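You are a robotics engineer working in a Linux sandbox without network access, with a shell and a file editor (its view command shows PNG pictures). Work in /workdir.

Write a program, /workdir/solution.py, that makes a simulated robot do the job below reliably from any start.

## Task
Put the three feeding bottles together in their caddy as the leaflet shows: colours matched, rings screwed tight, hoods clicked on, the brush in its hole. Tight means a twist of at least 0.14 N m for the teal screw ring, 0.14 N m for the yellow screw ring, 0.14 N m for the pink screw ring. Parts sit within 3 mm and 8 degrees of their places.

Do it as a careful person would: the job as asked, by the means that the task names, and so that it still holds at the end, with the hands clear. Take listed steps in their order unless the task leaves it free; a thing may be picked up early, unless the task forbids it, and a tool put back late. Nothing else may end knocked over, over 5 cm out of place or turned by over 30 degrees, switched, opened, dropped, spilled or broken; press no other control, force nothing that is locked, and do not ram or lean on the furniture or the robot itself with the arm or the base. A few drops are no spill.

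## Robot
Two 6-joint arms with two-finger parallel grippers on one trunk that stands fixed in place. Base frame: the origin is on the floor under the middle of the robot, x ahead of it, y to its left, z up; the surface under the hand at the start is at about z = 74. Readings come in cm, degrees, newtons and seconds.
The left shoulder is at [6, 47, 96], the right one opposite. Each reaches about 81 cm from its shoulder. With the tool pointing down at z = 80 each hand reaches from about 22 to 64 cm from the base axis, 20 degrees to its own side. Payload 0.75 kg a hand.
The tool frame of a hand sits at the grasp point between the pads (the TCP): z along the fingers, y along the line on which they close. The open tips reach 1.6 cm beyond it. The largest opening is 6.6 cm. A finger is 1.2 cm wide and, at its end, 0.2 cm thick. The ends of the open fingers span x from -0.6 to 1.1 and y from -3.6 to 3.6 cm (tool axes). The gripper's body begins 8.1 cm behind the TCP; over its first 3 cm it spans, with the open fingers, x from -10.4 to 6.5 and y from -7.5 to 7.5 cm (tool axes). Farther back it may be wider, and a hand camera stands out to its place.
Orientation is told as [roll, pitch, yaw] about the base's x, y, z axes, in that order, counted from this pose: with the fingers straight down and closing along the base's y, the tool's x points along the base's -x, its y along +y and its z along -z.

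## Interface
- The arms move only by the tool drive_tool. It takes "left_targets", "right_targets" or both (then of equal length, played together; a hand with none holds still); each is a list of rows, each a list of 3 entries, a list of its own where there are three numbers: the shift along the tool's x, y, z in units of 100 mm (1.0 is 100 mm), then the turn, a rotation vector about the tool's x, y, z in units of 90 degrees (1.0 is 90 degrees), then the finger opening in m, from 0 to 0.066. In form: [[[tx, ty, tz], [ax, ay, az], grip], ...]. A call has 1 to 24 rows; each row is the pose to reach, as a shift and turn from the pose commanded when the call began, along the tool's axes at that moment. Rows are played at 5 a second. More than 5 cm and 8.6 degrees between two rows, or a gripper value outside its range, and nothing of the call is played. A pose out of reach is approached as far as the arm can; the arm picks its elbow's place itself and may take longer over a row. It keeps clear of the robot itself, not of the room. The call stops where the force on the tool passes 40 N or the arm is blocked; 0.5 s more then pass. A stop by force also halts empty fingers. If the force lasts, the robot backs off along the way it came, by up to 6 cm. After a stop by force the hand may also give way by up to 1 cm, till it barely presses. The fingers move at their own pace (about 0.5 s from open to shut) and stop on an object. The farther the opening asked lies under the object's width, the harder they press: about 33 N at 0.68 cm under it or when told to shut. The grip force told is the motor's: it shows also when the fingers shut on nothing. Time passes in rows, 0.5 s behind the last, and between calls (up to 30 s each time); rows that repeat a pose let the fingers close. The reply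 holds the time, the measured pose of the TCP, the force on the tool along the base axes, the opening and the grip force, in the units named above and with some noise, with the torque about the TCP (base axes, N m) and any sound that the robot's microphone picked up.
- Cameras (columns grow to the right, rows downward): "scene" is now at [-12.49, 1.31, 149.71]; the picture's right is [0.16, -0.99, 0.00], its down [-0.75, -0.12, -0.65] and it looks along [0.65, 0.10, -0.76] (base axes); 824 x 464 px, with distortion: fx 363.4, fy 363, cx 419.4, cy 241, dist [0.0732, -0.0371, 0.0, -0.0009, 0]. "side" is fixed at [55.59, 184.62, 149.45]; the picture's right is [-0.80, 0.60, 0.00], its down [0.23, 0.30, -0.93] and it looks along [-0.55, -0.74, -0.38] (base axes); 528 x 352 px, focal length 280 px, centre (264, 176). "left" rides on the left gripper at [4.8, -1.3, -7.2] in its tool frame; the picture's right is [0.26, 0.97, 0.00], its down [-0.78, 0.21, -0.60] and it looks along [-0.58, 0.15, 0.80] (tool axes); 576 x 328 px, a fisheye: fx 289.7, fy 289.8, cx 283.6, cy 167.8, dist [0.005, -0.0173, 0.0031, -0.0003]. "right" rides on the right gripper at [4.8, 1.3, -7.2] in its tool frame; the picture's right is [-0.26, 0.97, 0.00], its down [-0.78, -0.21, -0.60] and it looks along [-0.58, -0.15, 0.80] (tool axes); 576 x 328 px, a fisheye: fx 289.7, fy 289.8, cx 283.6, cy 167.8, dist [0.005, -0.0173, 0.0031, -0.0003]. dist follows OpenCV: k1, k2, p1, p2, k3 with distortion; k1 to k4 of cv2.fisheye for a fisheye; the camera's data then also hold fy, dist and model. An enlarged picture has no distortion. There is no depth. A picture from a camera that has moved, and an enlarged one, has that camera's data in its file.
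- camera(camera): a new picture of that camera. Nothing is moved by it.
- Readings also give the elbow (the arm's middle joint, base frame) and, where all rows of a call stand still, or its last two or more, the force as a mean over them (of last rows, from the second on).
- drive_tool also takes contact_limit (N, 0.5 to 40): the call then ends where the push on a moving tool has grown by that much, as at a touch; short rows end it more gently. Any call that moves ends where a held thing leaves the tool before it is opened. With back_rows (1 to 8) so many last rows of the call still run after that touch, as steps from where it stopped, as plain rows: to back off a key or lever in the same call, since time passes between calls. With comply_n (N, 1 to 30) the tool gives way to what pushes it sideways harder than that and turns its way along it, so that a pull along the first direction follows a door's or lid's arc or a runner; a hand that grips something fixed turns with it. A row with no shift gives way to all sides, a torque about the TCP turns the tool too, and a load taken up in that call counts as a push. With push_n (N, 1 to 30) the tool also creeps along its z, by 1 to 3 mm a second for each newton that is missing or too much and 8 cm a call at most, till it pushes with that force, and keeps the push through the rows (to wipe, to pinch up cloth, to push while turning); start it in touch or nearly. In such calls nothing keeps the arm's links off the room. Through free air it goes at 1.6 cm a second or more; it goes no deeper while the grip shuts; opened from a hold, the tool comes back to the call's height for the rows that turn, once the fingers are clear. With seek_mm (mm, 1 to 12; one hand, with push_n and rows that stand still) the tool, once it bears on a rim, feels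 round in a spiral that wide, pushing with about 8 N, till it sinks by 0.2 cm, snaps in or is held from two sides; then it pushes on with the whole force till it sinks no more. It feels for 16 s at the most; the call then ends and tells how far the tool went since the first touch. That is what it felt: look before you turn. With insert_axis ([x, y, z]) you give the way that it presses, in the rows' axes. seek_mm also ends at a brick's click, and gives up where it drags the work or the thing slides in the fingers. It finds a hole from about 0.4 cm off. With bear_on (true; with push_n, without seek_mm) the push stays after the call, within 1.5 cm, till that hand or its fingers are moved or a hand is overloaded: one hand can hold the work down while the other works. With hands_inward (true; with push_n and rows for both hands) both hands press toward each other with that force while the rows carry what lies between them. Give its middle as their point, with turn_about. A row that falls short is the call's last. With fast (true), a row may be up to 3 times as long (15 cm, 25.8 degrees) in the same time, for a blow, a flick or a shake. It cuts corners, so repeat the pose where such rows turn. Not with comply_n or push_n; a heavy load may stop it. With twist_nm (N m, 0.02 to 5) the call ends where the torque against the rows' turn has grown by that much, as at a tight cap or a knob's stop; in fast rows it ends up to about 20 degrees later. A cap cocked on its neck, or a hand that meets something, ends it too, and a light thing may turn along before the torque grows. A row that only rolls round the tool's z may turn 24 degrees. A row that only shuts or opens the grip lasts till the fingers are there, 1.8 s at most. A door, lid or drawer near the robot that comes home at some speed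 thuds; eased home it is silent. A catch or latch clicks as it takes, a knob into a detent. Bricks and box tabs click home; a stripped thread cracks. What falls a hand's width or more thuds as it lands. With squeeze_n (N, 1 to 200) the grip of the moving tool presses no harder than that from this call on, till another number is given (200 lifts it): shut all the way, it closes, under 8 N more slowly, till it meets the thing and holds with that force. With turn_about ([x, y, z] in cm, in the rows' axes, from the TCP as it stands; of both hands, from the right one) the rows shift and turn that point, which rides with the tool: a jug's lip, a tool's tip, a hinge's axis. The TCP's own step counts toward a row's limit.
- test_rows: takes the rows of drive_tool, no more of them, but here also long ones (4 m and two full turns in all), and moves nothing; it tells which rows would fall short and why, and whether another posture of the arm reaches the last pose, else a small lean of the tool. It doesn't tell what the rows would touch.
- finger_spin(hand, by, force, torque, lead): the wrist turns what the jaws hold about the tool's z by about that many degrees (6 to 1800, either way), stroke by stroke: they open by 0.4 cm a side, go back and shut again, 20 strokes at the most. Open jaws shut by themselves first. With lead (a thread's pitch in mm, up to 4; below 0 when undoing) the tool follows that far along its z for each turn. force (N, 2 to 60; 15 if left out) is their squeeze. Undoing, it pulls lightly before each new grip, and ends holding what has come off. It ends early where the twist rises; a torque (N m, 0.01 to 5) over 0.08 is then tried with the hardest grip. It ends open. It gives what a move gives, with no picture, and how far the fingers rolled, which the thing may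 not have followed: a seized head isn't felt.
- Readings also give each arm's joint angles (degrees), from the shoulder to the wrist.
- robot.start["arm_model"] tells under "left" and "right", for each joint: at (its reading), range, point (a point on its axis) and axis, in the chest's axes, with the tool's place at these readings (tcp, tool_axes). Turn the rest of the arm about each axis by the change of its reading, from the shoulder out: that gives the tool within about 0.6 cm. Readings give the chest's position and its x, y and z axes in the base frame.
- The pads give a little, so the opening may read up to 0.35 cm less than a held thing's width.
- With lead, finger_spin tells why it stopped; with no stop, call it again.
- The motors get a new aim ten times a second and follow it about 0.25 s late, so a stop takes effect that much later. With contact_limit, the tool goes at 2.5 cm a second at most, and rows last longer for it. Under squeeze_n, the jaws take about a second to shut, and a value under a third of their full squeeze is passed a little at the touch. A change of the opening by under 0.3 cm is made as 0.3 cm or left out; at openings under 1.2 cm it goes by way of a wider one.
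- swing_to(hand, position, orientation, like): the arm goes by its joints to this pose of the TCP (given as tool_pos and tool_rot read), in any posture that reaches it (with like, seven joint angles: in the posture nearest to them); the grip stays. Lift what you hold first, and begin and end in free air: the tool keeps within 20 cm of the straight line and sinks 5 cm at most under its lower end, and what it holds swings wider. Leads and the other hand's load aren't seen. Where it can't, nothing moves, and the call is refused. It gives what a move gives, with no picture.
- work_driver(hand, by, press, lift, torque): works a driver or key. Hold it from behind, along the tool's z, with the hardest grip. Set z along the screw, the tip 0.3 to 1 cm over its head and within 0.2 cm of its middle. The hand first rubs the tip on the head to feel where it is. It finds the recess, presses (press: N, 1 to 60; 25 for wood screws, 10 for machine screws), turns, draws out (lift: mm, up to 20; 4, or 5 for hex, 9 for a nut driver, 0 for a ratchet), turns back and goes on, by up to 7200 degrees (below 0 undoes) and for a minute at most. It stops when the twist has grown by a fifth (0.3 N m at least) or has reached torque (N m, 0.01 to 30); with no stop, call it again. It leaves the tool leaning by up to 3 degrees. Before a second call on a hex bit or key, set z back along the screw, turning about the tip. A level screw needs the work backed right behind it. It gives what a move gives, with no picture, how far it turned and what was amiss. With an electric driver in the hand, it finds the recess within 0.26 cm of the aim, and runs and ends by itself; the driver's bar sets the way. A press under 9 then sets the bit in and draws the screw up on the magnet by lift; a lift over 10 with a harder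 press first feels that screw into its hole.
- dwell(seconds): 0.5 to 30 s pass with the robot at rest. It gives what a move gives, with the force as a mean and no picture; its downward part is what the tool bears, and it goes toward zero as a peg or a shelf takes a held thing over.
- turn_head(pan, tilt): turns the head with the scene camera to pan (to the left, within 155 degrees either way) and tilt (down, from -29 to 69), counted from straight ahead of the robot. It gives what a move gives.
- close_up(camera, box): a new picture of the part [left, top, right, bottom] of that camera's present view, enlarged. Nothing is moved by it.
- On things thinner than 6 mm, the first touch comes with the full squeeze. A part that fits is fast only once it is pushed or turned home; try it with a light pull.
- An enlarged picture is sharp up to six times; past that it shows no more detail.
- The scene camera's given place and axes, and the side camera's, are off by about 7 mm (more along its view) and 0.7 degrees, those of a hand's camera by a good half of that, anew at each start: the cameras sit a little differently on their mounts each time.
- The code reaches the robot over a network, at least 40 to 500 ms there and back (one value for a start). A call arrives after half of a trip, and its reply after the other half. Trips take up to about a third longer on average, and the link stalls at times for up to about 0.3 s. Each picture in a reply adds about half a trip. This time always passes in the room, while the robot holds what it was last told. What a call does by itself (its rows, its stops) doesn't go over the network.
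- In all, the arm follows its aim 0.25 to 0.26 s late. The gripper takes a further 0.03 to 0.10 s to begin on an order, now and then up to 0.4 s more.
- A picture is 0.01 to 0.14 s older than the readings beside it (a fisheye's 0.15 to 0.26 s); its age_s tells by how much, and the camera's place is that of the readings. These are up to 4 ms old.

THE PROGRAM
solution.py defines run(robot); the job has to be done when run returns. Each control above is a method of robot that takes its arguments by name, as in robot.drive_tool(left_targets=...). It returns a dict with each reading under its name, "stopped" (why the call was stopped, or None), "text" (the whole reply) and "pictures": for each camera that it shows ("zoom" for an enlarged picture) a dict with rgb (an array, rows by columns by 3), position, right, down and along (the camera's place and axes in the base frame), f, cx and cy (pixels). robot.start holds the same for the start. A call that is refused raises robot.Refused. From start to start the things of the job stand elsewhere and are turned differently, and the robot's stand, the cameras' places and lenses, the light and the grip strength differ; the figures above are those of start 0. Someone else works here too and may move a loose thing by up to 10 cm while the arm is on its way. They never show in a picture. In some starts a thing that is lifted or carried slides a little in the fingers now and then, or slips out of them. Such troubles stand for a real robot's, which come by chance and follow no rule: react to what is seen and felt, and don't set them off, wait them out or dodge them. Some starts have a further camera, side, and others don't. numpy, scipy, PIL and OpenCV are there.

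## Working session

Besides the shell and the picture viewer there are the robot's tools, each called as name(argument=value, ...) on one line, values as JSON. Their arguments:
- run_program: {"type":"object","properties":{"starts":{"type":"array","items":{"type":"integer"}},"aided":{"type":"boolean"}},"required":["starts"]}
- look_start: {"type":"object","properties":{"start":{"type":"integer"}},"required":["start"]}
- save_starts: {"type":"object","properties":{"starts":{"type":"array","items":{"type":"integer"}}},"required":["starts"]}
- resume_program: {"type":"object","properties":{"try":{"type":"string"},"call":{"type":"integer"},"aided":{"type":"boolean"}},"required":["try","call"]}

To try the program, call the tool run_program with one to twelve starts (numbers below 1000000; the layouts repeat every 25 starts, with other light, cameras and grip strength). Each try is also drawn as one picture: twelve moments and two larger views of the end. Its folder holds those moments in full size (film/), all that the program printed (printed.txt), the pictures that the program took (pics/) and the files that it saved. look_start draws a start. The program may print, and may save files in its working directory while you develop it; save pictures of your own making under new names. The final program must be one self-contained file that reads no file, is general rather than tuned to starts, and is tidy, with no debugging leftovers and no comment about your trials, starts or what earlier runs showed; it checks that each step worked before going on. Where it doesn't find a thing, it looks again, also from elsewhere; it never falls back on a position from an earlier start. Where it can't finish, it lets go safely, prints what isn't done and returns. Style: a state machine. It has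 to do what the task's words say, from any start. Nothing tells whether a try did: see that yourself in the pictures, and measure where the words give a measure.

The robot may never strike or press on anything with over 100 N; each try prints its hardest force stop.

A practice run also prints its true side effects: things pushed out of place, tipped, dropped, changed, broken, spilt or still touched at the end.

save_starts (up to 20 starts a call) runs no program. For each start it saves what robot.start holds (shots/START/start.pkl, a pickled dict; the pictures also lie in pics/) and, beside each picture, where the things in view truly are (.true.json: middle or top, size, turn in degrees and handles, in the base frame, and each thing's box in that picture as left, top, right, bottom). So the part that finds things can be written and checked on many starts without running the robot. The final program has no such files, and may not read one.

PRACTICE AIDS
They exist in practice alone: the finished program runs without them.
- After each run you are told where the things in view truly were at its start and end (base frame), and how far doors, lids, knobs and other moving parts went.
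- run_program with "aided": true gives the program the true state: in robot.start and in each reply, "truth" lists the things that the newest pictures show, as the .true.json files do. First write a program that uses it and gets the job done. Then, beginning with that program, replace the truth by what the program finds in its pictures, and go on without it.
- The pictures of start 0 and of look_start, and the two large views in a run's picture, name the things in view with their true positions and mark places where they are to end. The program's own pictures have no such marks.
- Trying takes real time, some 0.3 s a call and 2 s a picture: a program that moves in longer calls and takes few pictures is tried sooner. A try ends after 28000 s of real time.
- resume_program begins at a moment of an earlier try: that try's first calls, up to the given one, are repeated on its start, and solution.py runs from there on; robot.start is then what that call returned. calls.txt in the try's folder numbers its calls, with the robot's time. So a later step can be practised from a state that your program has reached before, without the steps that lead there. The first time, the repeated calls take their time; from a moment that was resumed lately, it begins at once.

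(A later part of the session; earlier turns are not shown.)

```bash
cd /workdir; cat src/g_job.py
```

```text
# ---------------------------------------------------------------- the job

WORK_TOP = 74.0
CADDY_TOP = WORK_TOP - MAT_LOW[2]
# For each kind of part: the height of its seat over the caddy's top; how far over the seat it is clear of
# everything, first meets its guide, is aimed at last and may be left; the squeeze that it is held with.
Fitting = collections.namedtuple("Fitting", "height rise entry aim play squeeze")
FITTINGS = {"bottle": Fitting(-2.3, 4.5, 2.3, -0.2, 0.7, 25), "vent": Fitting(2.3, 7.5, 0.9, 0.0, 0.6, 14),
            "teat": Fitting(8.8, 3.3, 1.1, 0.0, 0.6, 200), "ring": Fitting(7.95, 6.0, 1.2, -0.3, 0.4, 20),
            "hood": Fitting(9.45, 5.0, 0.8, -0.3, 0.35, 200), "brush": Fitting(-2.3, 4.5, 2.3, -0.2, 0.7, 200)}
# Offsets (along the camera's view, across it) at which a part that does not go in is tried again.
PECKS = [(0.05, 0), (0.15, 0.12), (0.15, -0.12), (-0.08, 0.12), (-0.08, -0.12), (0.05, 0), (0.3, 0), (0.05, 0.28),
         (0.05, -0.28), (-0.24, 0)]
TEAT_PINCH = 0.24
THREAD_PITCH, THREAD_TURNS = 0.3, 2
TIGHT, TWIST_MARGIN = 0.14, 0.07  # N m
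MOST_SETBACKS, MOST_SURVEYS, MOST_MOVES = 30, 8, 70


def in_short_order(arm, tools):
    """Numbers of the tool poses, each time going on to the nearest."""
    q, at, left, order = arm.joints_for(tools)[0], arm.q, list(range(len(tools))), []
    while left:
        order.append(left.pop(int(np.argmin(norm(q[left] - at)))))
        at = q[order[-1]]
    return order


def levelled(caddy):
    """A measured pose of the caddy, stood level on the mat."""
    return pose(about(2, math.degrees(math.atan2(caddy[1, 0], caddy[0, 0]))), [*caddy[:2, 3], CADDY_TOP])


class Job:
    """The state machine. Each state is a method that gives the next state; a setback leads to recover."""

    def __init__(self, robot):
        self.robot = robot
        self.arms = [Arm(robot, name) for name in HANDS]
        self.scene = Scene(pose(position=[53, 0, CADDY_TOP]))
        self.planner = Planner(self.scene, self.arms)
        self.sightings = []
        self.colours = None
        self.stage = "bottle"
        self.surveys = self.setbacks = self.moves = self.idle = 0
        self.shunned = collections.defaultdict(list)
        self.part = self.arm = self.hold = self.origin = self.place = self.hole = None
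        self.held = None
        self.setting_aside = self.reviewed = False
        self.views = []

    # -- moving

    def travel(self, arm, goal):
        for other in self.arms:
            if other is not arm:
                self.park(other)
        self.go(arm, goal)

    def bulk(self, arm):
        """Balls that fill a hand and what it holds, and the parts that these stand for."""
        balls = hand_balls(arm, max(arm.gap, arm.opening))
        if arm is not self.arm or self.held is None:
            return balls, []
        load = apply(self.held, SKINS[self.part.kind][::3])
        return np.vstack([balls, np.c_[load, np.full(len(load), 0.3)]]), [self.part]

    def go(self, arm, goal):
        path, at = [], arm.q
        for corner in self.planner.route(arm, goal, *self.bulk(arm)):
            path += list(arm.joint_path(at, corner))
            at = corner
        self.drive(arm, path)

    def drive(self, arm, path, **options):
        stopped = arm.follow(path, **options)
        if stopped:
            if "left the tool" in stopped:
                self.drop()
            raise Setback(f"the {arm.name} arm was stopped: {stopped}")

    def park(self, arm):
        rest = pose(pointing(0, 0), [28, 47 * arm.side, 112])
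        if arm.aim is None:
            arm.swing(rest)
        elif gap_between(arm.tool, rest)[0] > 5:
            self.go(arm, rest)

    def slide(self, goal, pace=1.0):
        """Move the working hand along a straight line."""
        self.drive(self.arm, self.arm.line(goal, pace))

    def close_grasp(self, place, rise=LIFT):
        """The tool pose for the present hold at a place, such that the hand can slide there from where it is."""
        return self.planner.grasp(self.arm, self.hold, self.part, place, rise, self.arm.tool, 35)

    def drop(self):
        """The hand no longer holds the part; it was last known where the hand now is."""
        if self.held is not None:
            self.part.pose, self.held, self.setting_aside = self.arm.tool @ self.held, None, False

    def let_go(self):
        """Open the working hand and draw it back along its fingers, or else upward."""
        arm = self.arm
        self.drop()
        arm.grip(self.planner.widest(arm, arm.tool, self.part, min(max(self.hold.opening, arm.gap + 1), FULL_OPENING)),
                 squeeze_n=200)
        goals = [backed(arm.tool, STANDOFF), shifted(backed(arm.tool, 3), 4 * UP), shifted(arm.tool, 4 * UP)]
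        for goal in goals:
            if arm.ease(goal) > -0.3:
                self.slide(goal)
                break

    def line_up(self, goal):
        """Come down to a pose, and again if the hand lands beside it; gives the offset to aim at from there on."""
        arm, offset = self.arm, np.zeros(3)
        for _ in range(3):
            start = shifted(goal, offset + 1.8 * UP)
            self.drive(arm, [*arm.line(start), *arm.line(shifted(goal, offset), 0.4, start)])
            miss = (goal - arm.tool)[:3, 3]
            note("line up", miss, -miss[2], gap_between(goal, arm.tool)[1])  # dev
            offset[2] = np.clip(offset[2] + miss[2], -0.8, 0.5)
            if norm(miss[:2]) < 0.08:
                break
            offset[:2] += 0.8 * miss[:2]
        return offset

    def peck(self, tool, fitting):
        """Lower the held part on to its guide and, if it enters, home; false where it is held up."""
        arm, height = self.arm, fitting.entry + 0.4
        aimed = shifted(tool, self.line_up(shifted(tool, height * UP)))
        for goal, play in [(fitting.entry - 0.8, 0.4)] * (fitting.entry > 1) + [(fitting.aim, fitting.play)]:
            self.drive(arm, arm.line(shifted(aimed, goal * UP), 0.3, shifted(aimed, height * UP)))
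            height, lag = goal, arm.tool[2, 3] - tool[2, 3] - max(goal, 0)
            note(f"peck {goal:.1f} miss 0 lag {lag:.2f}", arm.tool[:3, 3] - tool[:3, 3], arm.reply[arm.name + "_contact_force"])  # dev
            if lag > play:
                return False
        return True

    def push(self, most):
        """Press straight down, harder and harder, till something snaps home."""
        arm, q = self.arm, self.arm.q
        for force in np.arange(6, most + 1, 4):
            self.drive(arm, [q] * 2, press=force)
            note("push", force, arm.tool[:3, 3] - arm.tool_at(q)[:3, 3], arm.reply[arm.name + "_contact_force"], arm.heard)  # dev
            if "snap" in arm.heard:
                break
        self.drive(arm, [q] * 7, press=np.linspace(force, 0, 7))
        return "snap" in arm.heard

    def stroke(self, tools, force, limit=None):
        """Grip the ring, turn it while pressing its bottle into the caddy, and go back.

        Gives how far it went and the twist at the end; that is infinite where it has grown by the limit."""
        arm, path = self.arm, self.arm.joints_for(tools)[0]
        arm.settle(tools[0], 0.1, 3)
        if abs(arm.grip(0, squeeze_n=200) - self.hold.width) > 0.5:
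            raise Setback(f"the fingers missed the {self.part}")
        self.drive(arm, [path[0]] * 4, press=np.linspace(force / 4, force, 4))
        stopped = arm.follow(path[1:], press=force, **({"twist_nm": limit} if limit else {}))
        steps, twist = int(np.argmin(norm(path - arm.q))), arm.reply[arm.name + "_torque"][2]
        note("stroke", force, "turned", self.part.turned, "T", twist, "from", 0, "steps", steps, stopped, "F", arm.reply[arm.name + "_contact_force"], "off", arm.tool[:3, 3] - tools[steps][:3, 3], arm.heard)  # dev
        if not stopped:
            self.drive(arm, [path[-1]] * 3, press=np.linspace(0.7 * force, 4, 3))
        elif "twist" not in stopped and "torque" not in stopped:
            raise Setback(f"the {arm.name} arm was stopped: {stopped}")
        arm.grip(self.hold.opening)
        self.drive(arm, path[steps::-1])
        return steps * STROKE_STEP, np.inf if stopped else twist

    # -- looking

    def look(self, arm, points, margin=6):
        arm.note(self.robot.dwell(seconds=0.5))
        return photograph(arm, points, margin)

    def sight(self, arm, margin=12):
        """Look at the caddy and calibrate on it; false if it was not found."""
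        view = self.look(arm, apply(self.scene.caddy, CADDY_CORNERS), margin)
        found = sight_caddy(view, CADDY_TOP)
        if found is None:
            return False
        camera, info, self.colours = found
        if not any(sighting.arm is arm for sighting in self.sightings):
            arm.white = white_of(view, camera)
        caddy = self.scene.caddy if self.sightings else view.camera @ inverse(camera)
        self.sightings.append(Sighting(arm, view.q, camera, info))
        self.scene.anchor(calibrate(self.arms, self.sightings, levelled(caddy)))
        return True

    def learn(self, arm, count=13):
        """Calibrate an arm on the caddy, from postures that differ as much as they can."""
        tools = self.planner.viewpoints(arm, self.scene.spot(-1, -2, 0), (28, 33, 40), hand_balls(arm, arm.gap),
                                        (-135, -90, -45, 0, 45, 90, 135, 180))[0]
        tools = tools[angle(tools[:, :3, 2], -UP) < 55]
        q = arm.joints_for(tools)[0] / [15, 12, 25, 35, 25, 90]
        chosen = [int(np.argmin(norm(q - q.mean(0))))]
        while len(chosen) < count:
            chosen.append(int(np.argmax(norm(q[:, None] - q[chosen]).min(1))))
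        for k in in_short_order(arm, tools[chosen]):
            self.travel(arm, tools[chosen[k]])
            self.sight(arm)

    def side_view(self, tool):
        """A tool pose that shows the part clearly, from another side than the hand at that pose does."""
        arm, part = self.arm, self.part
        tools, eyes = self.planner.viewpoints(arm, part.middle, (19, 25), hand_balls(arm, arm.gap),
                                              (self.hold.roll - 30, self.hold.roll + 30))
        if not len(tools):
            return None
        apart = angle(eyes - part.middle, (tool @ arm.camera_mount())[:3, 3] - part.middle)
        behind_bristles = (part.kind == "brush") & (angle(eyes - part.middle, part.pose[:3, 2]) < 25)
        cost = (abs(apart - 50) / 10 + norm(arm.joints_for(tools)[0] - arm.joints_for(tool)[0]) / 50
                + 5 * behind_bristles)
        order = np.argsort(cost)[:25]
        points = ball(part.middle, 1.5)
        cost = [cost[k] + 6 * self.scene.hidden(eyes[k], unit(points - eyes[k]), norm(points - eyes[k]) - 1.5,
                                                [part, "mat"]).mean() for k in order]
        return tools[order[np.argmin(cost)]]

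    def follow_part(self):
        """Sharpen the part's pose with one more view; it may turn out to lie the other way round."""
        part, scene = self.part, self.scene
        self.views.append(self.look(self.arm, ball(part.middle, PAINTED[part.kind].radius + 2.5)))
        masks = [scene.unexplained(view, part.paint, [part]) for view in self.views]
        place, spread = part.pose, (1, 1, 0.3, 6, 6, 6)
        if part.kind == "brush" and place[2, 2] > 0.95:
            place, spread = pose(position=part.middle - PAINTED["brush"].centre), (1, 1, 0.3, 0.5, 0.5, 6)
        for _ in range(4):
            last, (place, share) = place, refined(part.kind, place, self.views, masks, spread)
            if angle(place[:3, 2], last[:3, 2]) < 4:
                break
        if len(self.views) == 1 and (part.kind in ("ring", "hood") or part.kind == "brush" and place[2, 2] < 0.7):
            other, rival = refined(part.kind, turned_over(part.kind, part.pose), self.views, masks, spread)
            note("other way up", f"{rival:.2f} against {share:.2f}")  # dev
            place = other if rival > share + 0.15 else place
        cover, sight = scene.agreement(part.kind, place, self.views[-1:], masks[-1:], [part])
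        note("follow", part, place[:3, 3], place[:3, 2], f"moved {middle_of(part.kind, place) - part.middle} share {share:.2f} cover {cover:.2f} sight {sight:.2f}")  # dev
        if cover < 0.64 and sight > 0.15:
            raise Setback(f"the {part} is not where it was")
        part.pose = place

    def look_in_hand(self):
        """Measure how the part sits between the fingers; gives how far it has moved in them."""
        arm, part = self.arm, self.part
        part.pose = arm.tool @ self.held
        view = self.look(arm, ball(part.middle, PAINTED[part.kind].radius + 1))
        place, share = self.scene.in_hand(part, view)
        held = inverse(view.tool) @ place
        note("in hand", held[:3, 3], held[:3, 2], f"moved {held[:3, 3] - self.held[:3, 3]} {angle(held[:3, 2], self.held[:3, 2]):.1f} share {share:.2f} gap {arm.gap}")  # dev
        line = np.outer([0, 2], BODIES[part.kind].centre)
        moved = norm(apply(held, line) - apply(self.held, line)).max()
        if share < 0.2 or arm.gap < 0.25 or (moved > 1.5 and arm.reply[arm.name + "_grasp_force"] < 0.4):
            self.drop()
            raise Setback(f"the {part} is not in the hand")
        if share < 0.4:
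            raise Setback(f"the {part} sits askew in the hand")
        self.held, self.hold = held, copy.copy(self.hold)
        self.hold.tool = inverse(held)
        return moved

    def caddy_view(self, tool, target, shunned):
        """A tool pose much like one that shows much of the caddy round a target, and the edges that it shows."""
        arm, part, scene = self.arm, self.part, self.scene
        edges = apply(scene.caddy, CADDY_EDGES)
        near = norm(edges - target) < 13
        balls, without = self.bulk(arm)
        tools = self.planner.lookouts(arm, tool, balls, target, without)
        cost = norm(arm.joints_for(tools)[0] - arm.joints_for(tool)[0]) / 150
        cost += np.maximum(tool[2, 3] - tools[:, 2, 3], 0) / 40
        for other in shunned:
            cost += norm(tools[:, :3, 3] - other[:3, 3]) < 6

        def shown(at, points):
            if self.held is not None:
                part.pose = at @ self.held
            return scene.in_sight(arm, at, arm.gap, points)

        order = np.argsort(cost)[:40]
        if not len(order):
            return tool, np.zeros(len(edges), bool)
        best = tools[min(order, key=lambda k: cost[k] - shown(tools[k], edges[near][::3]).mean())]
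        return best, near & shown(best, edges)

    def check_caddy(self, tool, target):
        """See where the caddy stands now, with the working arm in nearly the posture that it will work in.

        Where the held part hides the caddy from there, its place at the last review stands."""
        arm, scene, tried = self.arm, self.scene, []
        for _ in range(2):
            lookout, shown = self.caddy_view(tool, target, tried)
            if shown.sum() < 55:
< truncated lines 295-353 >
...rm, tool)
                    if self.sight(arm, 60):
                        break
            else:
                return self.finish
            self.learn(arm)
        return self.survey

    def survey(self):
        """Look over the whole work place, every part of it from two sides."""
        if self.surveys == MOST_SURVEYS:
            return self.finish
        self.surveys += 1
        views = []
        for arm in self.arms[::-1]:
            targets = [self.scene.spot(x, y * arm.side - 2) for x in (-13, 11) for y in (9, 9, 32, 32)]
            tools = np.array([self.planner.overview(arm, target, 44, (-1) ** k * (28 + 17 * self.surveys))
                              for k, target in enumerate(targets)])
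            for k in in_short_order(arm, tools):
                self.travel(arm, tools[k])
                views.append(self.look(arm, ball(targets[k], 21)))
        self.scene.boxes.pop("unseen", None)
        self.scene.find_leaflet(views)
        self.scene.observe(views)
        lost = any(part.pose is None for part in self.scene.parts)
        note("lost", [str(part) for part in self.scene.parts if part.pose is None])  # dev
        return self.survey if lost and self.surveys == 1 else self.choose

    def choose(self):
        """Take the next part in the leaflet's order, and plan its first move."""
        scene, planner = self.scene, self.planner
        todo = [part for part in scene.parts if not part.done]
        stage = todo[0].kind if todo else None
        if stage != self.stage:
            self.stage = stage
            return self.review
        if not todo or self.setbacks > MOST_SETBACKS or self.moves > MOST_MOVES:
            return self.finish
        due = [part for part in todo if part.kind == stage and part.pose is not None]
        for part in due:
            if part.seated:
                self.part = part
                return self.screw if stage == "ring" else self.press
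        if stage == "bottle":
            seats = [self.seat("bottle", hole) for hole in range(3)]
            behind = [part for part in todo if part.pose is not None and scene.local(part.middle)[0] > 0]
            walled = [part for part in behind if planner.walled_in(part, seats)]
            due = [part for part in walled if part not in due] + sorted(due, key=lambda part: part not in walled)
        for part in due:
            hole = self.hole_for(part)
            seat = self.seat(part.kind, hole)
            move = planner.first_move(part, seat, FITTINGS[part.kind].rise, self.shunned[part], part.kind != stage)
            if move:
                self.part, (self.arm, self.hold, self.place) = part, move
                self.hole = hole if self.place is seat else None
                self.moves, self.idle = self.moves + 1, 0
                note("move", part, self.arm.name, self.hold.slant, self.hold.roll, self.hold.width, "hole", self.hole, self.place[:3, 3])  # dev
                return self.inspect
        self.idle += 1
        if due and self.idle == 1:
            self.part = due[0]
            return self.search
        return self.survey if self.idle < 4 else self.finish

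    def inspect(self):
        """Look at the part from the side, and then from where the fingers will come."""
        arm, part, planned = self.arm, self.part, self.part.pose
        self.views = []
        self.shunned[part].append((arm, self.hold))
        tool = self.planner.grasp(arm, self.hold, part, part.pose)
        aside = self.side_view(backed(tool, STANDOFF))
        if aside is not None:
            self.travel(arm, aside)
            self.follow_part()
            if angle(part.pose[:3, 2], planned[:3, 2]) > 45:
                return self.choose
        tool = self.planner.grasp(arm, self.hold, part, part.pose, near=tool)
        arm.opening = self.planner.widest(arm, tool, part, self.hold.opening)
        self.travel(arm, backed(tool, STANDOFF))
        self.follow_part()
        return self.take

    def take(self):
        """Bring the fingers round the part, shut them and lift.

        They come to a vent's cap too narrow to catch on its flange, and pinch a soft teat only a little."""
        arm, part, hold = self.arm, self.part, self.hold
        self.slide(backed(self.close_grasp(part.pose), 3.2))
        self.follow_part()
        tool, self.origin = self.close_grasp(part.pose), part.pose
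        if hold.width == VENT_CAP:
            arm.grip(hold.opening)
        arm.settle(backed(tool, 3.0), 0.12, 2)
        self.slide(tool, 0.6)
        arm.settle(tool, 0.12, 2)
        gap = arm.grip(hold.width - TEAT_PINCH if part.kind == "teat" else 0, squeeze_n=FITTINGS[part.kind].squeeze)
        note(f"gripped {gap} of {hold.width}", arm.tool[:3, 3] - tool[:3, 3])  # dev
        if not 0.25 < gap < 2 * BODIES[part.kind].width + 0.5:
            raise Setback(f"the fingers missed the {part}")
        held = inverse(arm.tool) @ part.pose
        self.held = pose(aligning(held[:3, 2], held[:3, 2] * [1, 0, 1]) @ held[:3, :3], held[:3, 3] * [1, 0, 1])
        self.slide(shifted(arm.tool, LIFT * UP))
        self.look_in_hand()
        self.shunned[part].pop()
        return self.carry

    def carry(self):
        """Bring the part over its place, and again if it has slid in the fingers meanwhile."""
        arm, part, rise, near = self.arm, self.part, LIFT, None
        if self.hole is not None:
            rise = FITTINGS[part.kind].rise
            near = shifted(self.planner.grasp(arm, self.hold, part, self.place, rise), rise * UP)
            self.check_caddy(near, np.r_[self.place[:2, 3], CADDY_TOP])
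            self.place = self.seat(part.kind, self.hole)
        for _ in range(3):
            near = shifted(self.planner.grasp(arm, self.hold, part, self.place, rise, near), rise * UP)
            self.travel(arm, near)
            if self.look_in_hand() < 0.5:
                break
        return self.set_down if self.hole is None else self.insert

    def set_down(self):
        """Put the part down in the open and let go."""
        self.slide(shifted(self.close_grasp(self.place, 0), -0.1 * UP), 0.5)
        self.let_go()
        self.views = []
        self.follow_part()
        return self.choose

    def insert(self):
        """Lower the part into its seat; where it does not enter, lift it, look again and try a little aside."""
        arm, part, fitting = self.arm, self.part, FITTINGS[self.part.kind]
        arm.heard = ""
        for along, across in PECKS:
            tool = self.close_grasp(self.place, 0)
            ahead = unit((self.place[:3, 3] - (tool @ arm.camera_mount())[:3, 3]) * [1, 1, 0])
            if self.peck(shifted(tool, along * ahead + across * np.cross(UP, ahead)), fitting):
                part.fast = part.kind == "hood" and self.push(26)
                return self.release
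            self.slide(shifted(tool, (fitting.entry + 3) * UP), 0.7)
            self.look_in_hand()
        raise Setback(f"the {part} does not go into its place")

    def release(self):
        """Let go, and check that the part sits where it should."""
        part, hole, self.hole = self.part, self.hole, None
        self.let_go()
        part.pose, self.views = self.place, []
        for aside in (False, True):
            if aside:
                tool = self.side_view(self.arm.tool)
                if tool is None:
                    break
                self.travel(self.arm, tool)
            self.views.append(self.look(self.arm, ball(part.middle, PAINTED[part.kind].radius + 2.5)))
            if self.in_place(part, self.views) or part.fast:
                part.seated, part.hole, part.turned, part.pushes = True, hole, 0, 0
                self.reviewed = False
                return self.choose
        raise Setback(f"the {part} does not sit in its place")

    def screw(self):
        """Turn the ring, stroke by stroke, till it has run down and has twice borne more than the full twist."""
        ring, whole = self.part, 360 * THREAD_TURNS

        def seated():
            return shifted(self.seat("ring", ring.hole), -THREAD_PITCH * min(ring.turned, whole) / 360 * UP)

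        def turn_on(force, limit=None):
            steps = max(int((whole + 30 - ring.turned) / STROKE_STEP), 6)
            turned, twist = self.stroke(ring.pose @ tools[:steps + 1], force, limit)
            ring.turned += max(turned, 15)
            ring.pose = seated()
            return twist

        ring.pose = seated()
        arm, self.hold, tools = self.planner.stroke(ring)
        self.arm, arm.opening, tools = arm, self.hold.opening, inverse(ring.pose) @ tools
        note("screw", arm.name, self.hold.slant, self.hold.roll, len(tools))  # dev
        self.check_caddy(backed(ring.pose @ tools[0], STANDOFF), np.r_[ring.pose[:2, 3], CADDY_TOP])
        self.travel(arm, backed(ring.pose @ tools[0], STANDOFF))
        self.slide(ring.pose @ tools[0])
        loose, twists = [], []
        while ring.turned + STROKE_STEP * len(tools) < whole - 100:
            loose.append(turn_on(11))
        while ring.turned < whole - 30:
            turn_on(21, TIGHT + TWIST_MARGIN)
        for margin in TWIST_MARGIN * np.clip(np.linspace(1.2, -0.6, 10), 0, 1):
            twists.append(turn_on(26, TIGHT + TWIST_MARGIN) - np.median(loose or [0.08]))
            if sum(twist > TIGHT + margin for twist in twists) > 1:
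                break
        else:
            raise Setback(f"the {ring} does not come tight")
        self.let_go()
        note("screwed", np.round(twists, 2))  # dev
        if self.in_place(ring, [self.look(arm, ball(ring.middle, 5))], 1.4) is False:
            self.stage = None
            raise Setback(f"the {ring} does not sit straight")
        ring.fast = True
        print(f"The {ring} has twice borne a twist of {min(sorted(twists)[-2], TIGHT + TWIST_MARGIN):.2f} N m or more.")
        return self.choose

    def press(self):
        """Click a hood on that has not clicked under the grip: push on its top with the shut fingers."""
        hood = self.part
        self.arm, self.hold = self.planner.best_hold(hood, PUSHING_HOLDS)
        tool = self.planner.grasp(self.arm, self.hold, hood, hood.pose)
        self.arm.heard = ""
        self.arm.grip(0, squeeze_n=200)
        self.travel(self.arm, shifted(tool, LIFT * UP))
        self.slide(shifted(tool, 0.5 * UP))
        self.arm.settle(shifted(tool, 0.4 * UP), 0.15, 3)
        self.slide(shifted(tool, -0.2 * UP), 0.3)
        snapped = self.push(34)
        self.slide(shifted(tool, LIFT * UP))
        note("pressed", snapped)  # dev
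        hood.fast, hood.pushes = snapped, hood.pushes + 1
        if not snapped and hood.pushes > 1:
            hood.seated = False
            raise Setback(f"the {hood} does not click on")
        return self.choose

    def review(self):
        """Look at the caddy from both sides: where it stands, and whether all that was put in still sits."""
        scene, views, caddies = self.scene, [], []
        for arm in sorted(self.arms, key=lambda arm: arm is not self.arm):
            self.travel(arm, self.planner.overview(arm, scene.spot(-1, -2, 5), 33, 0, 1.0))
            views.append(self.look(arm, apply(scene.caddy, np.vstack([CADDY_CORNERS, DOTS + [4, 0, 15]])), 12))
            found = sight_caddy(views[-1], CADDY_TOP)
            if found:
                caddies.append(levelled(views[-1].camera @ inverse(found[0])))
        note("caddy", [(inverse(scene.caddy) @ caddy)[[0, 1, 1], [3, 3, 0]] * [1, 1, 57] for caddy in caddies])  # dev
        self.reviewed = bool(caddies)
        if caddies:
            scene.move_caddy(levelled(np.mean(caddies, 0)))
        for part in [part for hole in range(3) for part in self.uppermost(hole)] + scene.parts[-1:]:
            if part.seated and self.in_place(part, views, 1.4) is False and not part.fast:
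                part.seated, self.part = False, part
                raise Setback(f"the {part} has come out of its place")
        return self.choose

    def recover(self):
        """After a setback: put aside what is still held, else see whether it fell into its seat, else look round."""
        if self.setbacks > MOST_SETBACKS + 3 or self.colours is None:
            return self.finish
        if self.arm is None:
            return self.survey
        self.arm.note(self.robot.dwell(seconds=1.0))
        if self.held is not None and not self.setting_aside:
            return self.set_aside
        if self.over_seat():
            return self.release
        self.let_go()
        return self.search

    def set_aside(self):
        """Put the held part down in the open, to take it afresh."""
        arm, part = self.arm, self.part
        self.setting_aside, part.pose = True, arm.tool @ self.held
        if self.over_seat():
            self.slide(shifted(arm.tool, max(self.place[2, 3] + FITTINGS[part.kind].rise - part.pose[2, 3], 0) * UP))
        self.place, self.hole = self.planner.resting_place(arm, self.hold, part, self.origin), None
        self.travel(arm, shifted(self.planner.grasp(arm, self.hold, part, self.place), LIFT * UP))
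        return self.set_down

    def search(self):
        """Look round the place where the part was last known, from two sides."""
        scene, part = self.scene, self.part
        if part.seated or part.pose is None:
            return self.review
        spot = np.r_[part.middle[:2], scene.mat + 2]
        arm = min(self.arms, key=lambda arm: norm(spot - arm.shoulder) - 10 * (arm is self.arm))
        scene.boxes["unseen"] = (pose(position=spot), np.array([-13, -13, -3]), np.array([13, 13, 10]))
        views = []
        for swing in (-40, 40):
            self.travel(arm, self.planner.overview(arm, spot, 38, swing))
            views.append(self.look(arm, ball(spot, 18)))
        del scene.boxes["unseen"]
        seen = scene.observe(views, part)
        note("search", part, part in seen, part.pose is not None and part.middle, "lost", [str(part) for part in self.scene.parts if part.pose is None])  # dev
        if part not in seen:
            part.pose = None
        self.stage = None if norm(scene.local(spot)[:1]) < 12 else self.stage
        return self.choose if part in seen else self.survey

    def finish(self):
        """Clear the hands and tell what is not done."""
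        for arm in self.arms:
            with contextlib.suppress(Setback, self.robot.Refused):
                self.park(arm)
        left = [str(part) for part in self.scene.parts if not part.done]
        print("Not done: " + ", ".join(left) if left else "The three bottles and the brush are in the caddy.")

    def run(self):
        state = self.begin
        while state:
            try:
                state = state()
            except (Setback, self.robot.Refused, np.linalg.LinAlgError) as setback:
                print(f"Setback: {setback}")
                self.setbacks += 1
                state = self.recover


def run(robot):
    Job(robot).run()
```

```bash
cd /workdir; cat src/f_plan.py; cat src/b_arm.py
```

```text
# ---------------------------------------------------------------- planning

def hand_balls(arm, opening):
    """Balls (x, y, z, radius) in tool axes that fill the hand; those of its body include a margin."""
    balls = []
    for z in (1.47, 1.0, 0.35, -0.6, -1.9, -3.6):
        back, inner, front, outer = finger_section(z)
        radius = (outer - inner) / 2
        balls += [[x, side * (opening / 2 + inner + radius), z, radius]
                  for x in np.linspace(back + radius, front - radius, 3) for side in (1, -1)]
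    balls += [[x, side * (opening / 2 + 1.6), -6.3, 1.8] for x in (-1.6, 0.6) for side in (1, -1)]
    balls += [[x, y, -9.2, 2.0] for x in (-2.3, 1.3) for y in np.linspace(-6.3, 6.3, 7)]
    balls += [[5.1, -1.3 * arm.side, -7.5, 2.3], [3.8, -1.3 * arm.side, -10, 2.3]]
    balls += [[x, 0, -11.4, 3.4] for x in (-9.7, -7, -4)] + [[0, 0, z, 4.2] for z in (-13, -16.5, -20)]
    return np.array(balls)


class Hold:
    """A way to hold a part. The fingers close across its axis; slant is their angle from that axis.

    Their tips reach past the axis by depth. Where they come from the part's top they stay above its
    height low, from its bottom under high; with low equal to high they aim at that height."""

    def __init__(self, slant, roll, low, high, depth, width, play, cost, seats):
        axes = pointing(0, slant, roll)
        reach = depth * math.cos(math.radians(slant)) + 0.65 * math.sin(math.radians(slant)) * np.sign(90.1 - slant)
        self.height = (low if slant <= 90 else high) + reach * (low != high)
        self.tool = pose(axes, self.height * UP - axes @ [0.2, 0, 1.6 - depth])
        self.slant, self.roll, self.width, self.cost, self.seats = slant, roll, width, cost, seats
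        self.opening = min(width + play, FULL_OPENING)


def holds_on(low, high, depth, width, slants, best, cost=0.0, seats=(0, 180), play=1.8):
    return [Hold(slant, roll, low, high, depth, width, play, cost + abs(slant - best) / 25 + roll / 180,
                 roll in seats and slant < 80) for slant in slants for roll in (0, 180)]


def tight_holds(heights, width, slants, depth=0.5):
    return [hold for height in heights
            for hold in holds_on(height, height, depth, width, range(*slants, 5), 90, 3.0, (), 1.0)]


STEEP = (0, 15, 25, 35, 45, 55, 65)
HOLDS = {
    "bottle": (holds_on(4.9, 8.0, 1.5, 5.4, (25, 35, 45, 55, 65, 75, 90, 105, 120, 135), 40, seats=[0])
               + holds_on(2.5, 5.0, 1.2, 5.4, (45, 60, 75, 90, 105, 120, 130, 140), 90, 0.5, ())),
    "vent": (holds_on(6.56, 7.5, 0.7, VENT_CAP, STEEP, 25, play=1.1)
             + holds_on(6.35, 6.35, 0.7, 4.0, (30, 45, 60, 75, 90, 105, 120, 135), 75, 1.0, (), 1.4)
             + holds_on(3.6, 3.6, 0.5, 0.8, (70, 80, 90, 100, 110, 120, 135), 90, 1.5, (), 1.3)),
    "teat": (holds_on(0.7, 1.4, 0.9, TEAT_WIDTH, STEEP, 25)
             + holds_on(0.15, 0.15, 0.7, 4.04, (60, 75, 90, 105, 120, 135), 100, 2.0, (), 1.4)),
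    "ring": holds_on(0.35, 2.0, 0.9, 5.16, STEEP + (115, 135, 150), 25),
    "hood": holds_on(0.6, 3.0, 1.0, 5.1, STEEP + (115, 135, 150), 25),
    "brush": (holds_on(4.0, 6.0, 1.2, 1.2, (35, 45, 55, 65, 75), 40)
              + holds_on(5.6, 5.6, 0.45, 1.2, (50, 55, 60, 65, 70, 75, 90), 60, 2.0)),
}
# Shallower holds for getting a part out of a tight corner.
TIGHT_HOLDS = {
    "bottle": tight_holds((2.0, 4.0, 7.0), 5.4, (30, 150), 0.8),
    "vent": (tight_holds([7.3], VENT_CAP, (20, 70)) + tight_holds([6.35], 4.0, (20, 150))
             + tight_holds((2.5, 3.5, 4.2), 0.8, (55, 145), 0.4)),
    "teat": tight_holds([1.2], TEAT_WIDTH, (0, 70)) + tight_holds([0.15], 4.04, (40, 170)),
    "ring": tight_holds([1.5], 5.16, (0, 180), 0.6),
    "hood": tight_holds((1.6, 2.2), 5.1, (0, 180), 0.6),
    "brush": tight_holds((3.0, 5.0), 1.2, (40, 140)),
}
TURNING_HOLDS = holds_on(0.35, 2.0, 1.1, 5.16, range(0, 75, 10), 0, play=1.0)
PUSHING_HOLDS = holds_on(4.25, 5.0, 0, 0, STEEP, 0, play=0)
STROKE_STEP, STROKE_ROWS = 7.5, 16
STANDOFF, LIFT = 7.0, 3.0
# The tilts at which a part may be set down on its way; the second, for a part that is not upright now.
RELAY_RESTS = {"bottle": (0, 90), "vent": (75,), "teat": (0, 113), "ring": (0, 90), "hood": (0, 90), "brush": (88,)}
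RELAY_COST = 6.0
WHOLE_BOTTLE = Shape([(0, 0), (2.7, 0), (2.7, 14), (1.7, 15.4), (0, 15.4)])


class Planner:
    """Chooses holds, places to set a part down on its way, and paths."""

    def __init__(self, scene, arms):
        self.scene, self.arms = scene, arms

    def grasp_cost(self, arm, hold, tools, part, place, rise, leeway=0.0):
        """How awkward it is to take or leave a part at a place from these tool poses; infinite if it cannot be."""
        cost = np.full(len(tools), np.inf)
        able = np.flatnonzero((tools[:, 2, 2] < leeway - 0.2) & (arm.ease(tools) > -3 * leeway))
        if len(able):
            tools, balls = tools[able], hand_balls(arm, hold.opening)
            ease = arm.ease(np.stack([tools, backed(tools, STANDOFF), shifted(tools, rise * UP)])).min(0)
            points = apply(np.stack([backed(tools, d) for d in (0, 1.5, 3.5, 6)]), balls[:, :3])
            room = (self.scene.clearance(points, [part, "table", "mat"]) - balls[:, 3]).min((0, 2))
            own = (BODIES[part.kind].distance(apply(inverse(place), points)) - balls[:, 3]).min((0, 2))
            ground = (self.scene.height(points[0]) - balls[:, 3]).min(1)
            awkward = (6 * np.maximum(1 - room, 0) ** 2 + 8 * np.maximum(0.25 - ground, 0)
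                       + 20 * np.maximum(0.08 - own, 0) + np.maximum(1 - ease, 0)
                       + abs(arm.joints_for(tools)[0][:, 3]) / 80 + 2 * abs(tools[:, 2, 1]))
            possible = (ease > -3 * leeway) & (np.min([room, ground, own], 0) > -0.25 - leeway)
            cost[able] = np.where(possible, awkward, np.inf)
        return cost

    def grasps(self, part, place, holds, rise=LIFT, step=10):
        """For each arm and hold, the least cost of a grasp at a place."""
        around = place @ pose(about(2, np.arange(0, 360, step)))
        return np.array([[self.grasp_cost(arm, hold, around @ hold.tool, part, place, rise).min() + hold.cost / 2
                          for hold in holds] for arm in self.arms])

    def grasp(self, arm, hold, part, place, rise=LIFT, near=None, within=np.inf):
        """The best tool pose for a hold at a place; with near, one that is turned little from that pose."""
        tools = place @ pose(about(2, np.arange(0, 360, 2.5))) @ hold.tool
        cost = self.grasp_cost(arm, hold, tools, part, place, rise, 0.15)
        if near is not None:
            unwinding = abs(arm.joints_for(tools)[0] - arm.joints_for(near)[0]).max(1) > 150
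            apart = norm(turn_of(tools[:, :3, :3] @ near[:3, :3].T)) + 180 * unwinding
            cost += np.where(apart < within, apart / 12, np.inf)
        if not np.isfinite(cost.min()):
            raise Setback(f"there is no room for the {arm.name} hand at the {part}")
        return tools[cost.argmin()]

    def widest(self, arm, tool, part, least):
        """The widest opening with which the fingers have as much room round a part as with the least."""
        tools, openings = np.stack([backed(tool, d) for d in (0, 1.5, 3.5)]), np.linspace(FULL_OPENING, least, 5)
        rooms = []
        for opening in openings:
            balls = hand_balls(arm, opening)
            ground = self.scene.height(apply(tool, balls[:, :3])) - balls[:, 3]
            rooms.append([min(self.room(balls, tools, [part, "table", "mat"]).min(), 0.8), min(ground.min(), 0.3)])
        return openings[np.argmax(np.all(np.array(rooms) > np.array(rooms[-1]) - 0.05, 1))]

    def best_hold(self, part, holds):
        """The arm and the hold that serve best at a part where it is."""
        costs = self.grasps(part, part.pose, holds)
        i, j = np.unravel_index(costs.argmin(), costs.shape)
        return self.arms[i], holds[j]

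    def resting_place(self, arm, hold, part, origin):
        """A free place on which a held part can be put down as it is held, or else the one it came from."""
        places = self.free_places(part, 8)
        costs = [self.grasps(part, place, [hold])[self.arms.index(arm), 0] for place in places]
        return places[np.argmin(costs)] if np.isfinite(min(costs, default=np.inf)) else origin

    def stroke(self, ring):
        """The best arm and hold for turning a ring, and the tool poses of its longest clockwise stroke."""
        around = ring.pose @ pose(about(2, -np.arange(0, 360, STROKE_STEP)))
        best, most = None, 0
        for arm, hold in itertools.product(self.arms, TURNING_HOLDS):
            tools = around @ hold.tool
            fine = (self.grasp_cost(arm, hold, tools, ring, ring.pose, -1.5) < 3) & (arm.ease(tools) > 0.5)
            fine &= abs(arm.joints_for(tools)[0][:, 4]) > 25
            runs = np.cumprod([np.roll(fine, -k) for k in range(STROKE_ROWS + 1)], 0).sum(0)
            firsts = np.flatnonzero(runs == runs.max())
            merit = STROKE_STEP * (runs.max() - 1) - hold.slant - hold.roll / 9
            if runs.max() > 4 and (best is None or merit > most):
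                best, most = (arm, hold, np.roll(tools, -firsts[len(firsts) // 2], 0)[:runs.max()]), merit
        if best is None:
            raise Setback(f"there is no room to turn the {ring}")
        return best

    def openings(self, part):
        """The holds that come into question for a part as it lies, and their costs for each arm."""
        holds = HOLDS[part.kind]
        costs = self.grasps(part, part.pose, holds, step=5)
        if costs.min() > 5:
            tight = self.grasps(part, part.pose, TIGHT_HOLDS[part.kind], step=5)
            best = np.argsort(tight.min(0))[:10]
            holds, costs = holds + [TIGHT_HOLDS[part.kind][k] for k in best], np.c_[costs, tight[:, best]]
        return holds, costs

    def free_places(self, part, count):
        """Poses in which a part can be set down with room round it, on so many spots, the roomiest first."""
        scene = self.scene
        spots = np.array([scene.spot(x, y) for x in np.arange(-19, 2, 1.0) for y in np.arange(-32, 29, 1.0)])
        room = scene.clearance(spots + UP, [part, "table", "mat"], 8.0)
        merit = room - 0.04 * norm((spots - [40, 0, 0])[:, :2]) - 0.5 * (scene.local(spots)[:, 0] < -17.5)
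        places, upright, apart = [], part.pose[2, 2] > 0.7 and part.kind != "bottle", np.full(len(spots), 9.0)
        for _ in range(count):
            best = np.argmax(merit + np.where(apart < 4, -np.inf, apart))
            apart = np.minimum(apart, norm(spots - spots[best]))
            for tilt in RELAY_RESTS[part.kind][:1 if upright else 2]:
                for azimuth in range(0, 360, 30) if tilt else [0]:
                    place = resting(part.kind, spots[best], tilt, azimuth)
                    skin = apply(place, SKINS[part.kind])
                    if (scene.clearance(skin, [part, "table", "mat"]).min() > 1.0
                            and scene.local(skin)[:, 0].min() > MAT_LOW[0]):
                        places.append(place)
        return places

    def walled_in(self, part, seats):
        """Whether the bottles, once they stand at their seats, would be in the way of taking a part."""
        posts, now = self.scene.posts, self.openings(part)[1].min()
        self.scene.posts = posts + [(WHOLE_BOTTLE, seat) for seat in seats]
        later = self.openings(part)[1].min()
        self.scene.posts = posts
        return later > now + 2

    def first_move(self, part, seat, rise, shunned, aside=False):
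        """The first move of the cheapest way to a seat: (arm, hold, place to put the part), or None.

        shunned lists the arms and holds that have failed. With aside, that move only sets the part down in the open."""
        holds, start = self.openings(part)
        start += [[shunned.count((arm, hold)) * 3 for hold in holds] for arm in self.arms]
        places = [seat]
        costs = [self.grasps(part, seat, holds, rise) + [0 if hold.seats else np.inf for hold in holds]]
        for count in range(0, 26, 5):
            places[1:] = self.free_places(part, count)
            costs += [self.grasps(part, place, holds) for place in places[len(costs):]]
            steps = np.array([(cost + costs).min((1, 2)) for cost in costs]) + RELAY_COST
            onward = np.r_[0, np.full(len(places) - 1, np.inf)]
            for _ in range(3):
                onward = np.minimum(onward, (steps + onward).min(1))
            total = start + costs + onward[:, None, None]
            total[0] += np.inf if aside else 0
            if total.min() < RELAY_COST + 2 + count or np.isinf(start.min() + costs[0].min()):
                break
        k, i, j = np.unravel_index(total.argmin(), total.shape)
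        return (self.arms[i], holds[j], places[k]) if np.isfinite(total.min()) else None

    # -- paths and places to look from

    def room(self, balls, tools, without=()):
        """How near balls that ride with the tool come to anything, for each tool pose."""
        return (self.scene.clearance(apply(tools, balls[:, :3]), without) - balls[:, 3]).min(-1)

    def route(self, arm, goal, balls, without=()):
        """Joint angles to pass on the way to a goal. The arm rears up at the shoulder as far as it needs to."""
        start, end = arm.q, arm.joints_for(goal)[0]
        ends = self.room(balls, arm.tool_at(np.array([start, end])), without)
        rear = np.array([0, -1.0, 0, 0, 0, 0])
        best, most = None, -np.inf
        for first, last in sorted(itertools.product((0, 5, 11, 18, 27, 38, 50), repeat=2), key=sum):
            corners = [start] + [start + first * rear] * (first > 0) + [end + last * rear] * (last > 0) + [end]
            tools = arm.tool_at(np.vstack([np.linspace(a, b, int(abs(b - a).max() / 2.5) + 2)
                                           for a, b in zip(corners, corners[1:])]))
            away = norm(tools[:, None, :3, 3] - tools[[0, -1], :3, 3])
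            wanted = np.minimum((np.minimum(ends, 1.0) - 0.3 + 0.15 * away).min(1), 1.5)
            spare = (self.room(balls, tools, without) - wanted).min()
            if spare > most:
                best, most = corners[1:], spare
            if spare > 0:
                break
        return best

    def viewpoints(self, arm, target, distances, balls, rolls=(0,), without=()):
        """Tool poses with room round them that look at a target, and the camera's places there."""
        tools = np.vstack([looking_at(arm, target, distance, np.arange(-180, 180, 10), tilt, roll)
                           for distance in distances for tilt in range(0, 70, 10) for roll in rolls])
        tools = tools[(arm.ease(tools) > 0.3) & (abs(arm.joints_for(tools)[0][:, 3]) < 70)]
        tools = tools[self.room(balls, tools, without) > 1.5]
        return tools, (tools @ arm.camera_mount())[:, :3, 3]

    def lookouts(self, arm, tool, balls, target, without=()):
        """Tool poses much like one, with room round them, that have a target somewhere in their picture."""
        sights = unit([[x, y, 1] for x in (-0.45, 0, 0.45) for y in (-0.7, -0.35, 0, 0.35, 0.7)])
        targets = apply(arm.mount, np.vstack([distance * sights for distance in (19, 26)]))
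        tools = np.vstack([pose(axes, target - targets @ axes.T)
                           for axes in tool[:3, :3] @ about(1, np.array([-30, -15, 0, 15, 30]))])
        tools = tools[(arm.ease(tools) > 0.3) & (tools[:, 2, 2] < -0.2)]
        return tools[self.room(balls, tools, without) > 1.2] if len(tools) else tools

    def overview(self, arm, target, distance, swing, slope=0.6):
        """A tool pose that looks down on a target from the arm's side of it, swung round it by an angle."""
        for farther in (0, -6, 6, 14, 24):
            tools, eyes = self.viewpoints(arm, target, [distance + farther], hand_balls(arm, arm.gap))
            if len(tools):
                outward = about(2, swing) @ unit((target - arm.shoulder) * [1, 1, 0])
                return tools[np.argmin(angle(target - eyes, slope * outward - UP))]
        raise Setback(f"the {arm.name} hand finds no place to look from")


# ---------------------------------------------------------------- the arms

JOINTS = [0, 1, 3, 4, 5, 6]
FULL_OPENING = 6.6
# Calibration of an arm: joint offsets, shift and tilt of its foot, shift and turn of its camera.
CALIBRATION_SPREAD = np.array([1, 1, 1, 2.5, 2.5, 3] + [0.2] * 3 + [0.35] * 2 + [0.35] * 3 + [0.35] * 3)
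JOINT_STIFFNESS = np.array([1.4, 4.6, 3.9, 0.95, 0.95, 0.17])  # N m a degree


class Setback(Exception):
    """A step did not work; the state machine decides how to go on."""


class Arm:
    """One arm: its kinematics, its calibration and its moves, all in true poses."""

    def __init__(self, robot, name):
        self.robot, self.name = robot, name
        model = robot.start["arm_model"][name]
        point = np.array(model["point"])
        at = np.array(model["at"])[JOINTS]
        chest = np.round(robot.start["chest position"], 1)
        self.side = np.sign(point[1, 1])
        self.mirror = np.array([-self.side, 1, 1, -self.side, 1, -self.side])
        self.limits = np.array(model["range"])[JOINTS]
        self.shoulder = point[1] + chest
        self.upper = norm(point[3] - point[1])
        self.fore = norm(point[5] - point[3])
        self.hand = norm(model["tcp"] - point[5])
        out, _, up = (point[3] - point[1]) @ about(2, at[0] * self.mirror[0])
        self.bend = math.degrees(math.atan2(out, up)) - at[1]
        tool = self.forward(at)
        self.mount = inverse(tool) @ picture_pose(robot.start["pictures"][name])
        self.calibration = np.zeros(len(CALIBRATION_SPREAD))
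        self.white = np.ones(3)
        self.opening = FULL_OPENING
        self.lead = np.zeros(6)
        self.aim = None
        self.heard = ""
        self.note(robot.start)

    # -- kinematics of the readings

    def links(self, q):
        """Elbow, wrist and tool axes for joint angles."""
        a = np.asarray(q, float) * self.mirror
        waist = about(2, a[..., 0])
        elbow = self.shoulder + self.upper * (waist @ about(1, a[..., 1] + self.bend))[..., 2]
        forearm = waist @ about(1, a[..., 1] + a[..., 2])
        axes = forearm @ about(2, a[..., 3]) @ about(1, a[..., 4]) @ about(2, a[..., 5])
        return elbow, elbow + self.fore * forearm[..., 2], axes

    def forward(self, q):
        _, wrist, axes = self.links(q)
        return pose(axes, wrist + self.hand * axes[..., 2])

    def backward(self, tool):
        """Joint angles with the elbow up, and the reach that the wrist has to spare."""
        w = tool[..., :3, 3] - self.hand * tool[..., :3, 2] - self.shoulder
        far = norm(w)
        inner = np.arccos(np.clip((self.upper ** 2 + far ** 2 - self.fore ** 2)
                                  / (2 * self.upper * far), -1, 1))
        outer = np.arccos(np.clip((far ** 2 - self.upper ** 2 - self.fore ** 2)
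                                  / (2 * self.upper * self.fore), -1, 1))
        waist = np.degrees(np.arctan2(w[..., 1], w[..., 0]))
        lean = np.degrees(np.arctan2(norm(w[..., :2]), w[..., 2]) - inner) - self.bend
        elbow = np.degrees(outer) + self.bend
        m = np.swapaxes(about(2, waist) @ about(1, lean + elbow), -1, -2) @ tool[..., :3, :3]
        wrist = np.degrees([np.arctan2(m[..., 1, 2], m[..., 0, 2]),
                            np.arccos(np.clip(m[..., 2, 2], -1, 1)),
                            np.arctan2(m[..., 2, 1], -m[..., 2, 0])])
        return np.stack([waist, lean, elbow, *wrist], -1) * self.mirror, self.upper + self.fore - far

    # -- kinematics of the true poses

    def tool_at(self, q, calibration=None):
        c = self.calibration if calibration is None else calibration
        return self.foot(c) @ self.forward(q + c[:6])

    def foot(self, c):
        tilt = about(0, c[9]) @ about(1, c[10])
        return pose(tilt, self.shoulder + c[6:9] - tilt @ self.shoulder)

    def camera_mount(self, calibration=None):
        c = self.calibration if calibration is None else calibration
        return nudged(self.mount, c[11:])

    def joints_for(self, tool):
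        q, spare = self.backward(inverse(self.foot(self.calibration)) @ tool)
        return q - self.calibration[:6], spare

    def ease(self, tool):
        """Reach to spare at a pose; below zero where a joint is near its stop or the wrist is straight."""
        q, spare = self.joints_for(tool)
        room = (np.minimum(q - self.limits[:, 0], self.limits[:, 1] - q) - [5, 1, 24, 50, 5, 6]).min(-1)
        return np.minimum(spare - 0.6, np.minimum(room, q[..., 4] - 12) / 3)

    @property
    def tool(self):
        return self.tool_at(self.q)

    # -- readings

    def note(self, reply):
        """Take in a reply; the finer position reading sharpens the rounded joint angles."""
        q = np.array(reply[self.name + "_joint angles"], float)[JOINTS]
        places = self.forward(q + np.r_[np.zeros((1, 6)), 0.01 * np.eye(6)])[:, :3, 3]
        slope = (places[1:] - places[0]).T / 0.01
        miss = reply[self.name + "_tool_pos"] - places[0]
        self.q = q + slope.T @ np.linalg.solve(slope @ slope.T + 0.02 * np.eye(3), miss)
        self.gap = reply[self.name + "_finger_gap"]
        self.reply = reply
        self.heard += str(reply.get("heard", ""))

    # -- moves

    def slack(self, q):
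        """How far each joint sags behind its aim, and half the width of its friction band."""
        elbow, wrist, axes = self.links(q)
        load = (0.075 * norm((elbow - self.shoulder)[:2]) + 0.125 * norm((wrist - self.shoulder)[:2])
                + 0.7 * norm(axes[:2, 2]))
        return (np.array([0, 0.16 * load - 0.05, 0.55, 0, 0.05, 0]),
                np.array([0.15, 0.105 * load, 0.38, 0.15, 0.15, 0.18]))

    def wind_up(self, q, press):
        """How far the aims must lie beyond the joints for the tool to press straight down with a force."""
        heights = self.forward(q + np.r_[np.zeros((1, 6)), 0.01 * np.eye(6)])[:, 2, 3] / 100
        return -press * (heights[1:] - heights[0]) / math.radians(0.01) / JOINT_STIFFNESS

    def spaced(self, aims):
        """The aims, with more put in where a step is too long for one row."""
        tools, spaced = self.forward(np.vstack([self.aim, aims])), []
        for last, aim, a, b in zip([self.aim, *aims], aims, tools, tools[1:]):
            length, spin = gap_between(a, b)
            spaced += list(np.linspace(last, aim, int(max(length / 4.8, spin / 8.4)) + 2)[1:])
        return spaced

    def send(self, aims, **options):
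        """Drive through joint aims; gives the reason if the robot stopped on the way."""
        aims = self.spaced(aims)
        for first in range(0, len(aims), 24):
            chunk = np.asarray(aims[first:first + 24])
            steps = inverse(self.forward(self.aim)) @ self.forward(chunk)
            rows = [[(s[:3, 3] / 10).tolist(), (turn_of(s[:3, :3]) / 90).tolist(), self.opening / 100]
                    for s in steps]
            reply = self.robot.drive_tool(**{self.name + "_targets": rows}, **options)
            self.note(reply)
            self.aim = chunk[-1]
            stopped = reply["stopped"] or ("out of reach" in reply["text"] and "out of reach")
            if stopped:
                self.aim, self.lead = self.q, np.zeros(6)
                with contextlib.suppress(self.robot.Refused):
                    self.swing(self.tool)
                return stopped
        return None

    def follow(self, path, press=0.0, **options):
        """Drive along joint angles, leading each joint by its sag and friction, and pressing down by so many N."""
        aims, last = [], self.q
        for q, force in zip(path, np.broadcast_to(press, len(path))):
            sag, band = self.slack(q)
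            moving = abs(q - last) > 0.03
            self.lead = np.where(moving, np.sign(q - last), self.lead)
            last = np.where(moving, q, last)
            aims.append(q - sag + self.lead * band + self.wind_up(q, force))
        return self.send(aims, **options)

    def joint_path(self, start, goal, pace=1.0):
        """Joint angles from start to goal, spaced as rows, with a gentle start and end."""
        tools = self.forward(np.linspace(start, goal, 9))
        length, spin = np.max([gap_between(a, b) for a, b in zip(tools, tools[1:])], 0) * 8
        count = int(max(length / 3.0, spin / 5.5) / pace) + 1
        shares = np.r_[0.4, np.arange(1, count + 1) - 0.1, count + 0.45, count + 0.7] / (count + 0.7)
        return start + shares[:, None] * (goal - start)

    def line(self, goal, pace=1.0, start=None):
        """Joint angles along a straight line of the tool, pace cm a row."""
        start = self.tool if start is None else start
        length, spin = gap_between(start, goal)
        count = int(max(length / pace, spin / min(4 * pace, 5))) + 1
        return self.joints_for(between(start, goal, np.arange(1, count + 1) / count))[0]

    def settle(self, goal, within, tries):
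        """Correct a few times, till the tool stands at the goal."""
        for _ in range(tries):
            tool = self.tool
            miss = goal[:3, 3] - tool[:3, 3]
            skew = gap_between(tool, goal)[1]
            if norm(miss[:2]) < within and abs(miss[2]) < 0.15 and skew < 1.0:
                break
            want = self.joints_for(goal if skew > 0.7 else pose(tool[:3, :3], goal[:3, 3]))[0]
            sag, band = self.slack(want)
            way, lead = np.sign(want - self.q), self.aim + sag - self.q
            moving = abs(want - self.q) > np.array([0.025, 0.05, 0.05, 0.1, 0.1, 0.1])
            self.lead = np.where(moving, way, self.lead)
            aim = want - sag + way * np.clip(way * lead, 0.9 * band, 2.0 * band + 0.3)
            self.send([np.where(moving, aim, self.aim)])

    def swing(self, goal):
        """Go to a pose by the robot's own joint move, which also tells the aim afresh."""
        q = self.joints_for(goal)[0]
        aim = q - self.slack(q)[0]
        tool = self.forward(aim)
        angles = Rotation.from_matrix(tool[:3, :3] @ TOOL_DOWN).as_euler("xyz", degrees=True)
        self.note(self.robot.swing_to(hand=self.name, position=tool[:3, 3].tolist(),
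                                      orientation=angles.tolist(), like=np.insert(aim, 2, 0).tolist()))
        self.aim, self.lead = aim, np.zeros(6)

    def grip(self, opening, **options):
        """Set the fingers and wait for them."""
        self.opening = opening
        self.send([self.aim] * 4, **options)
        return self.gap
```

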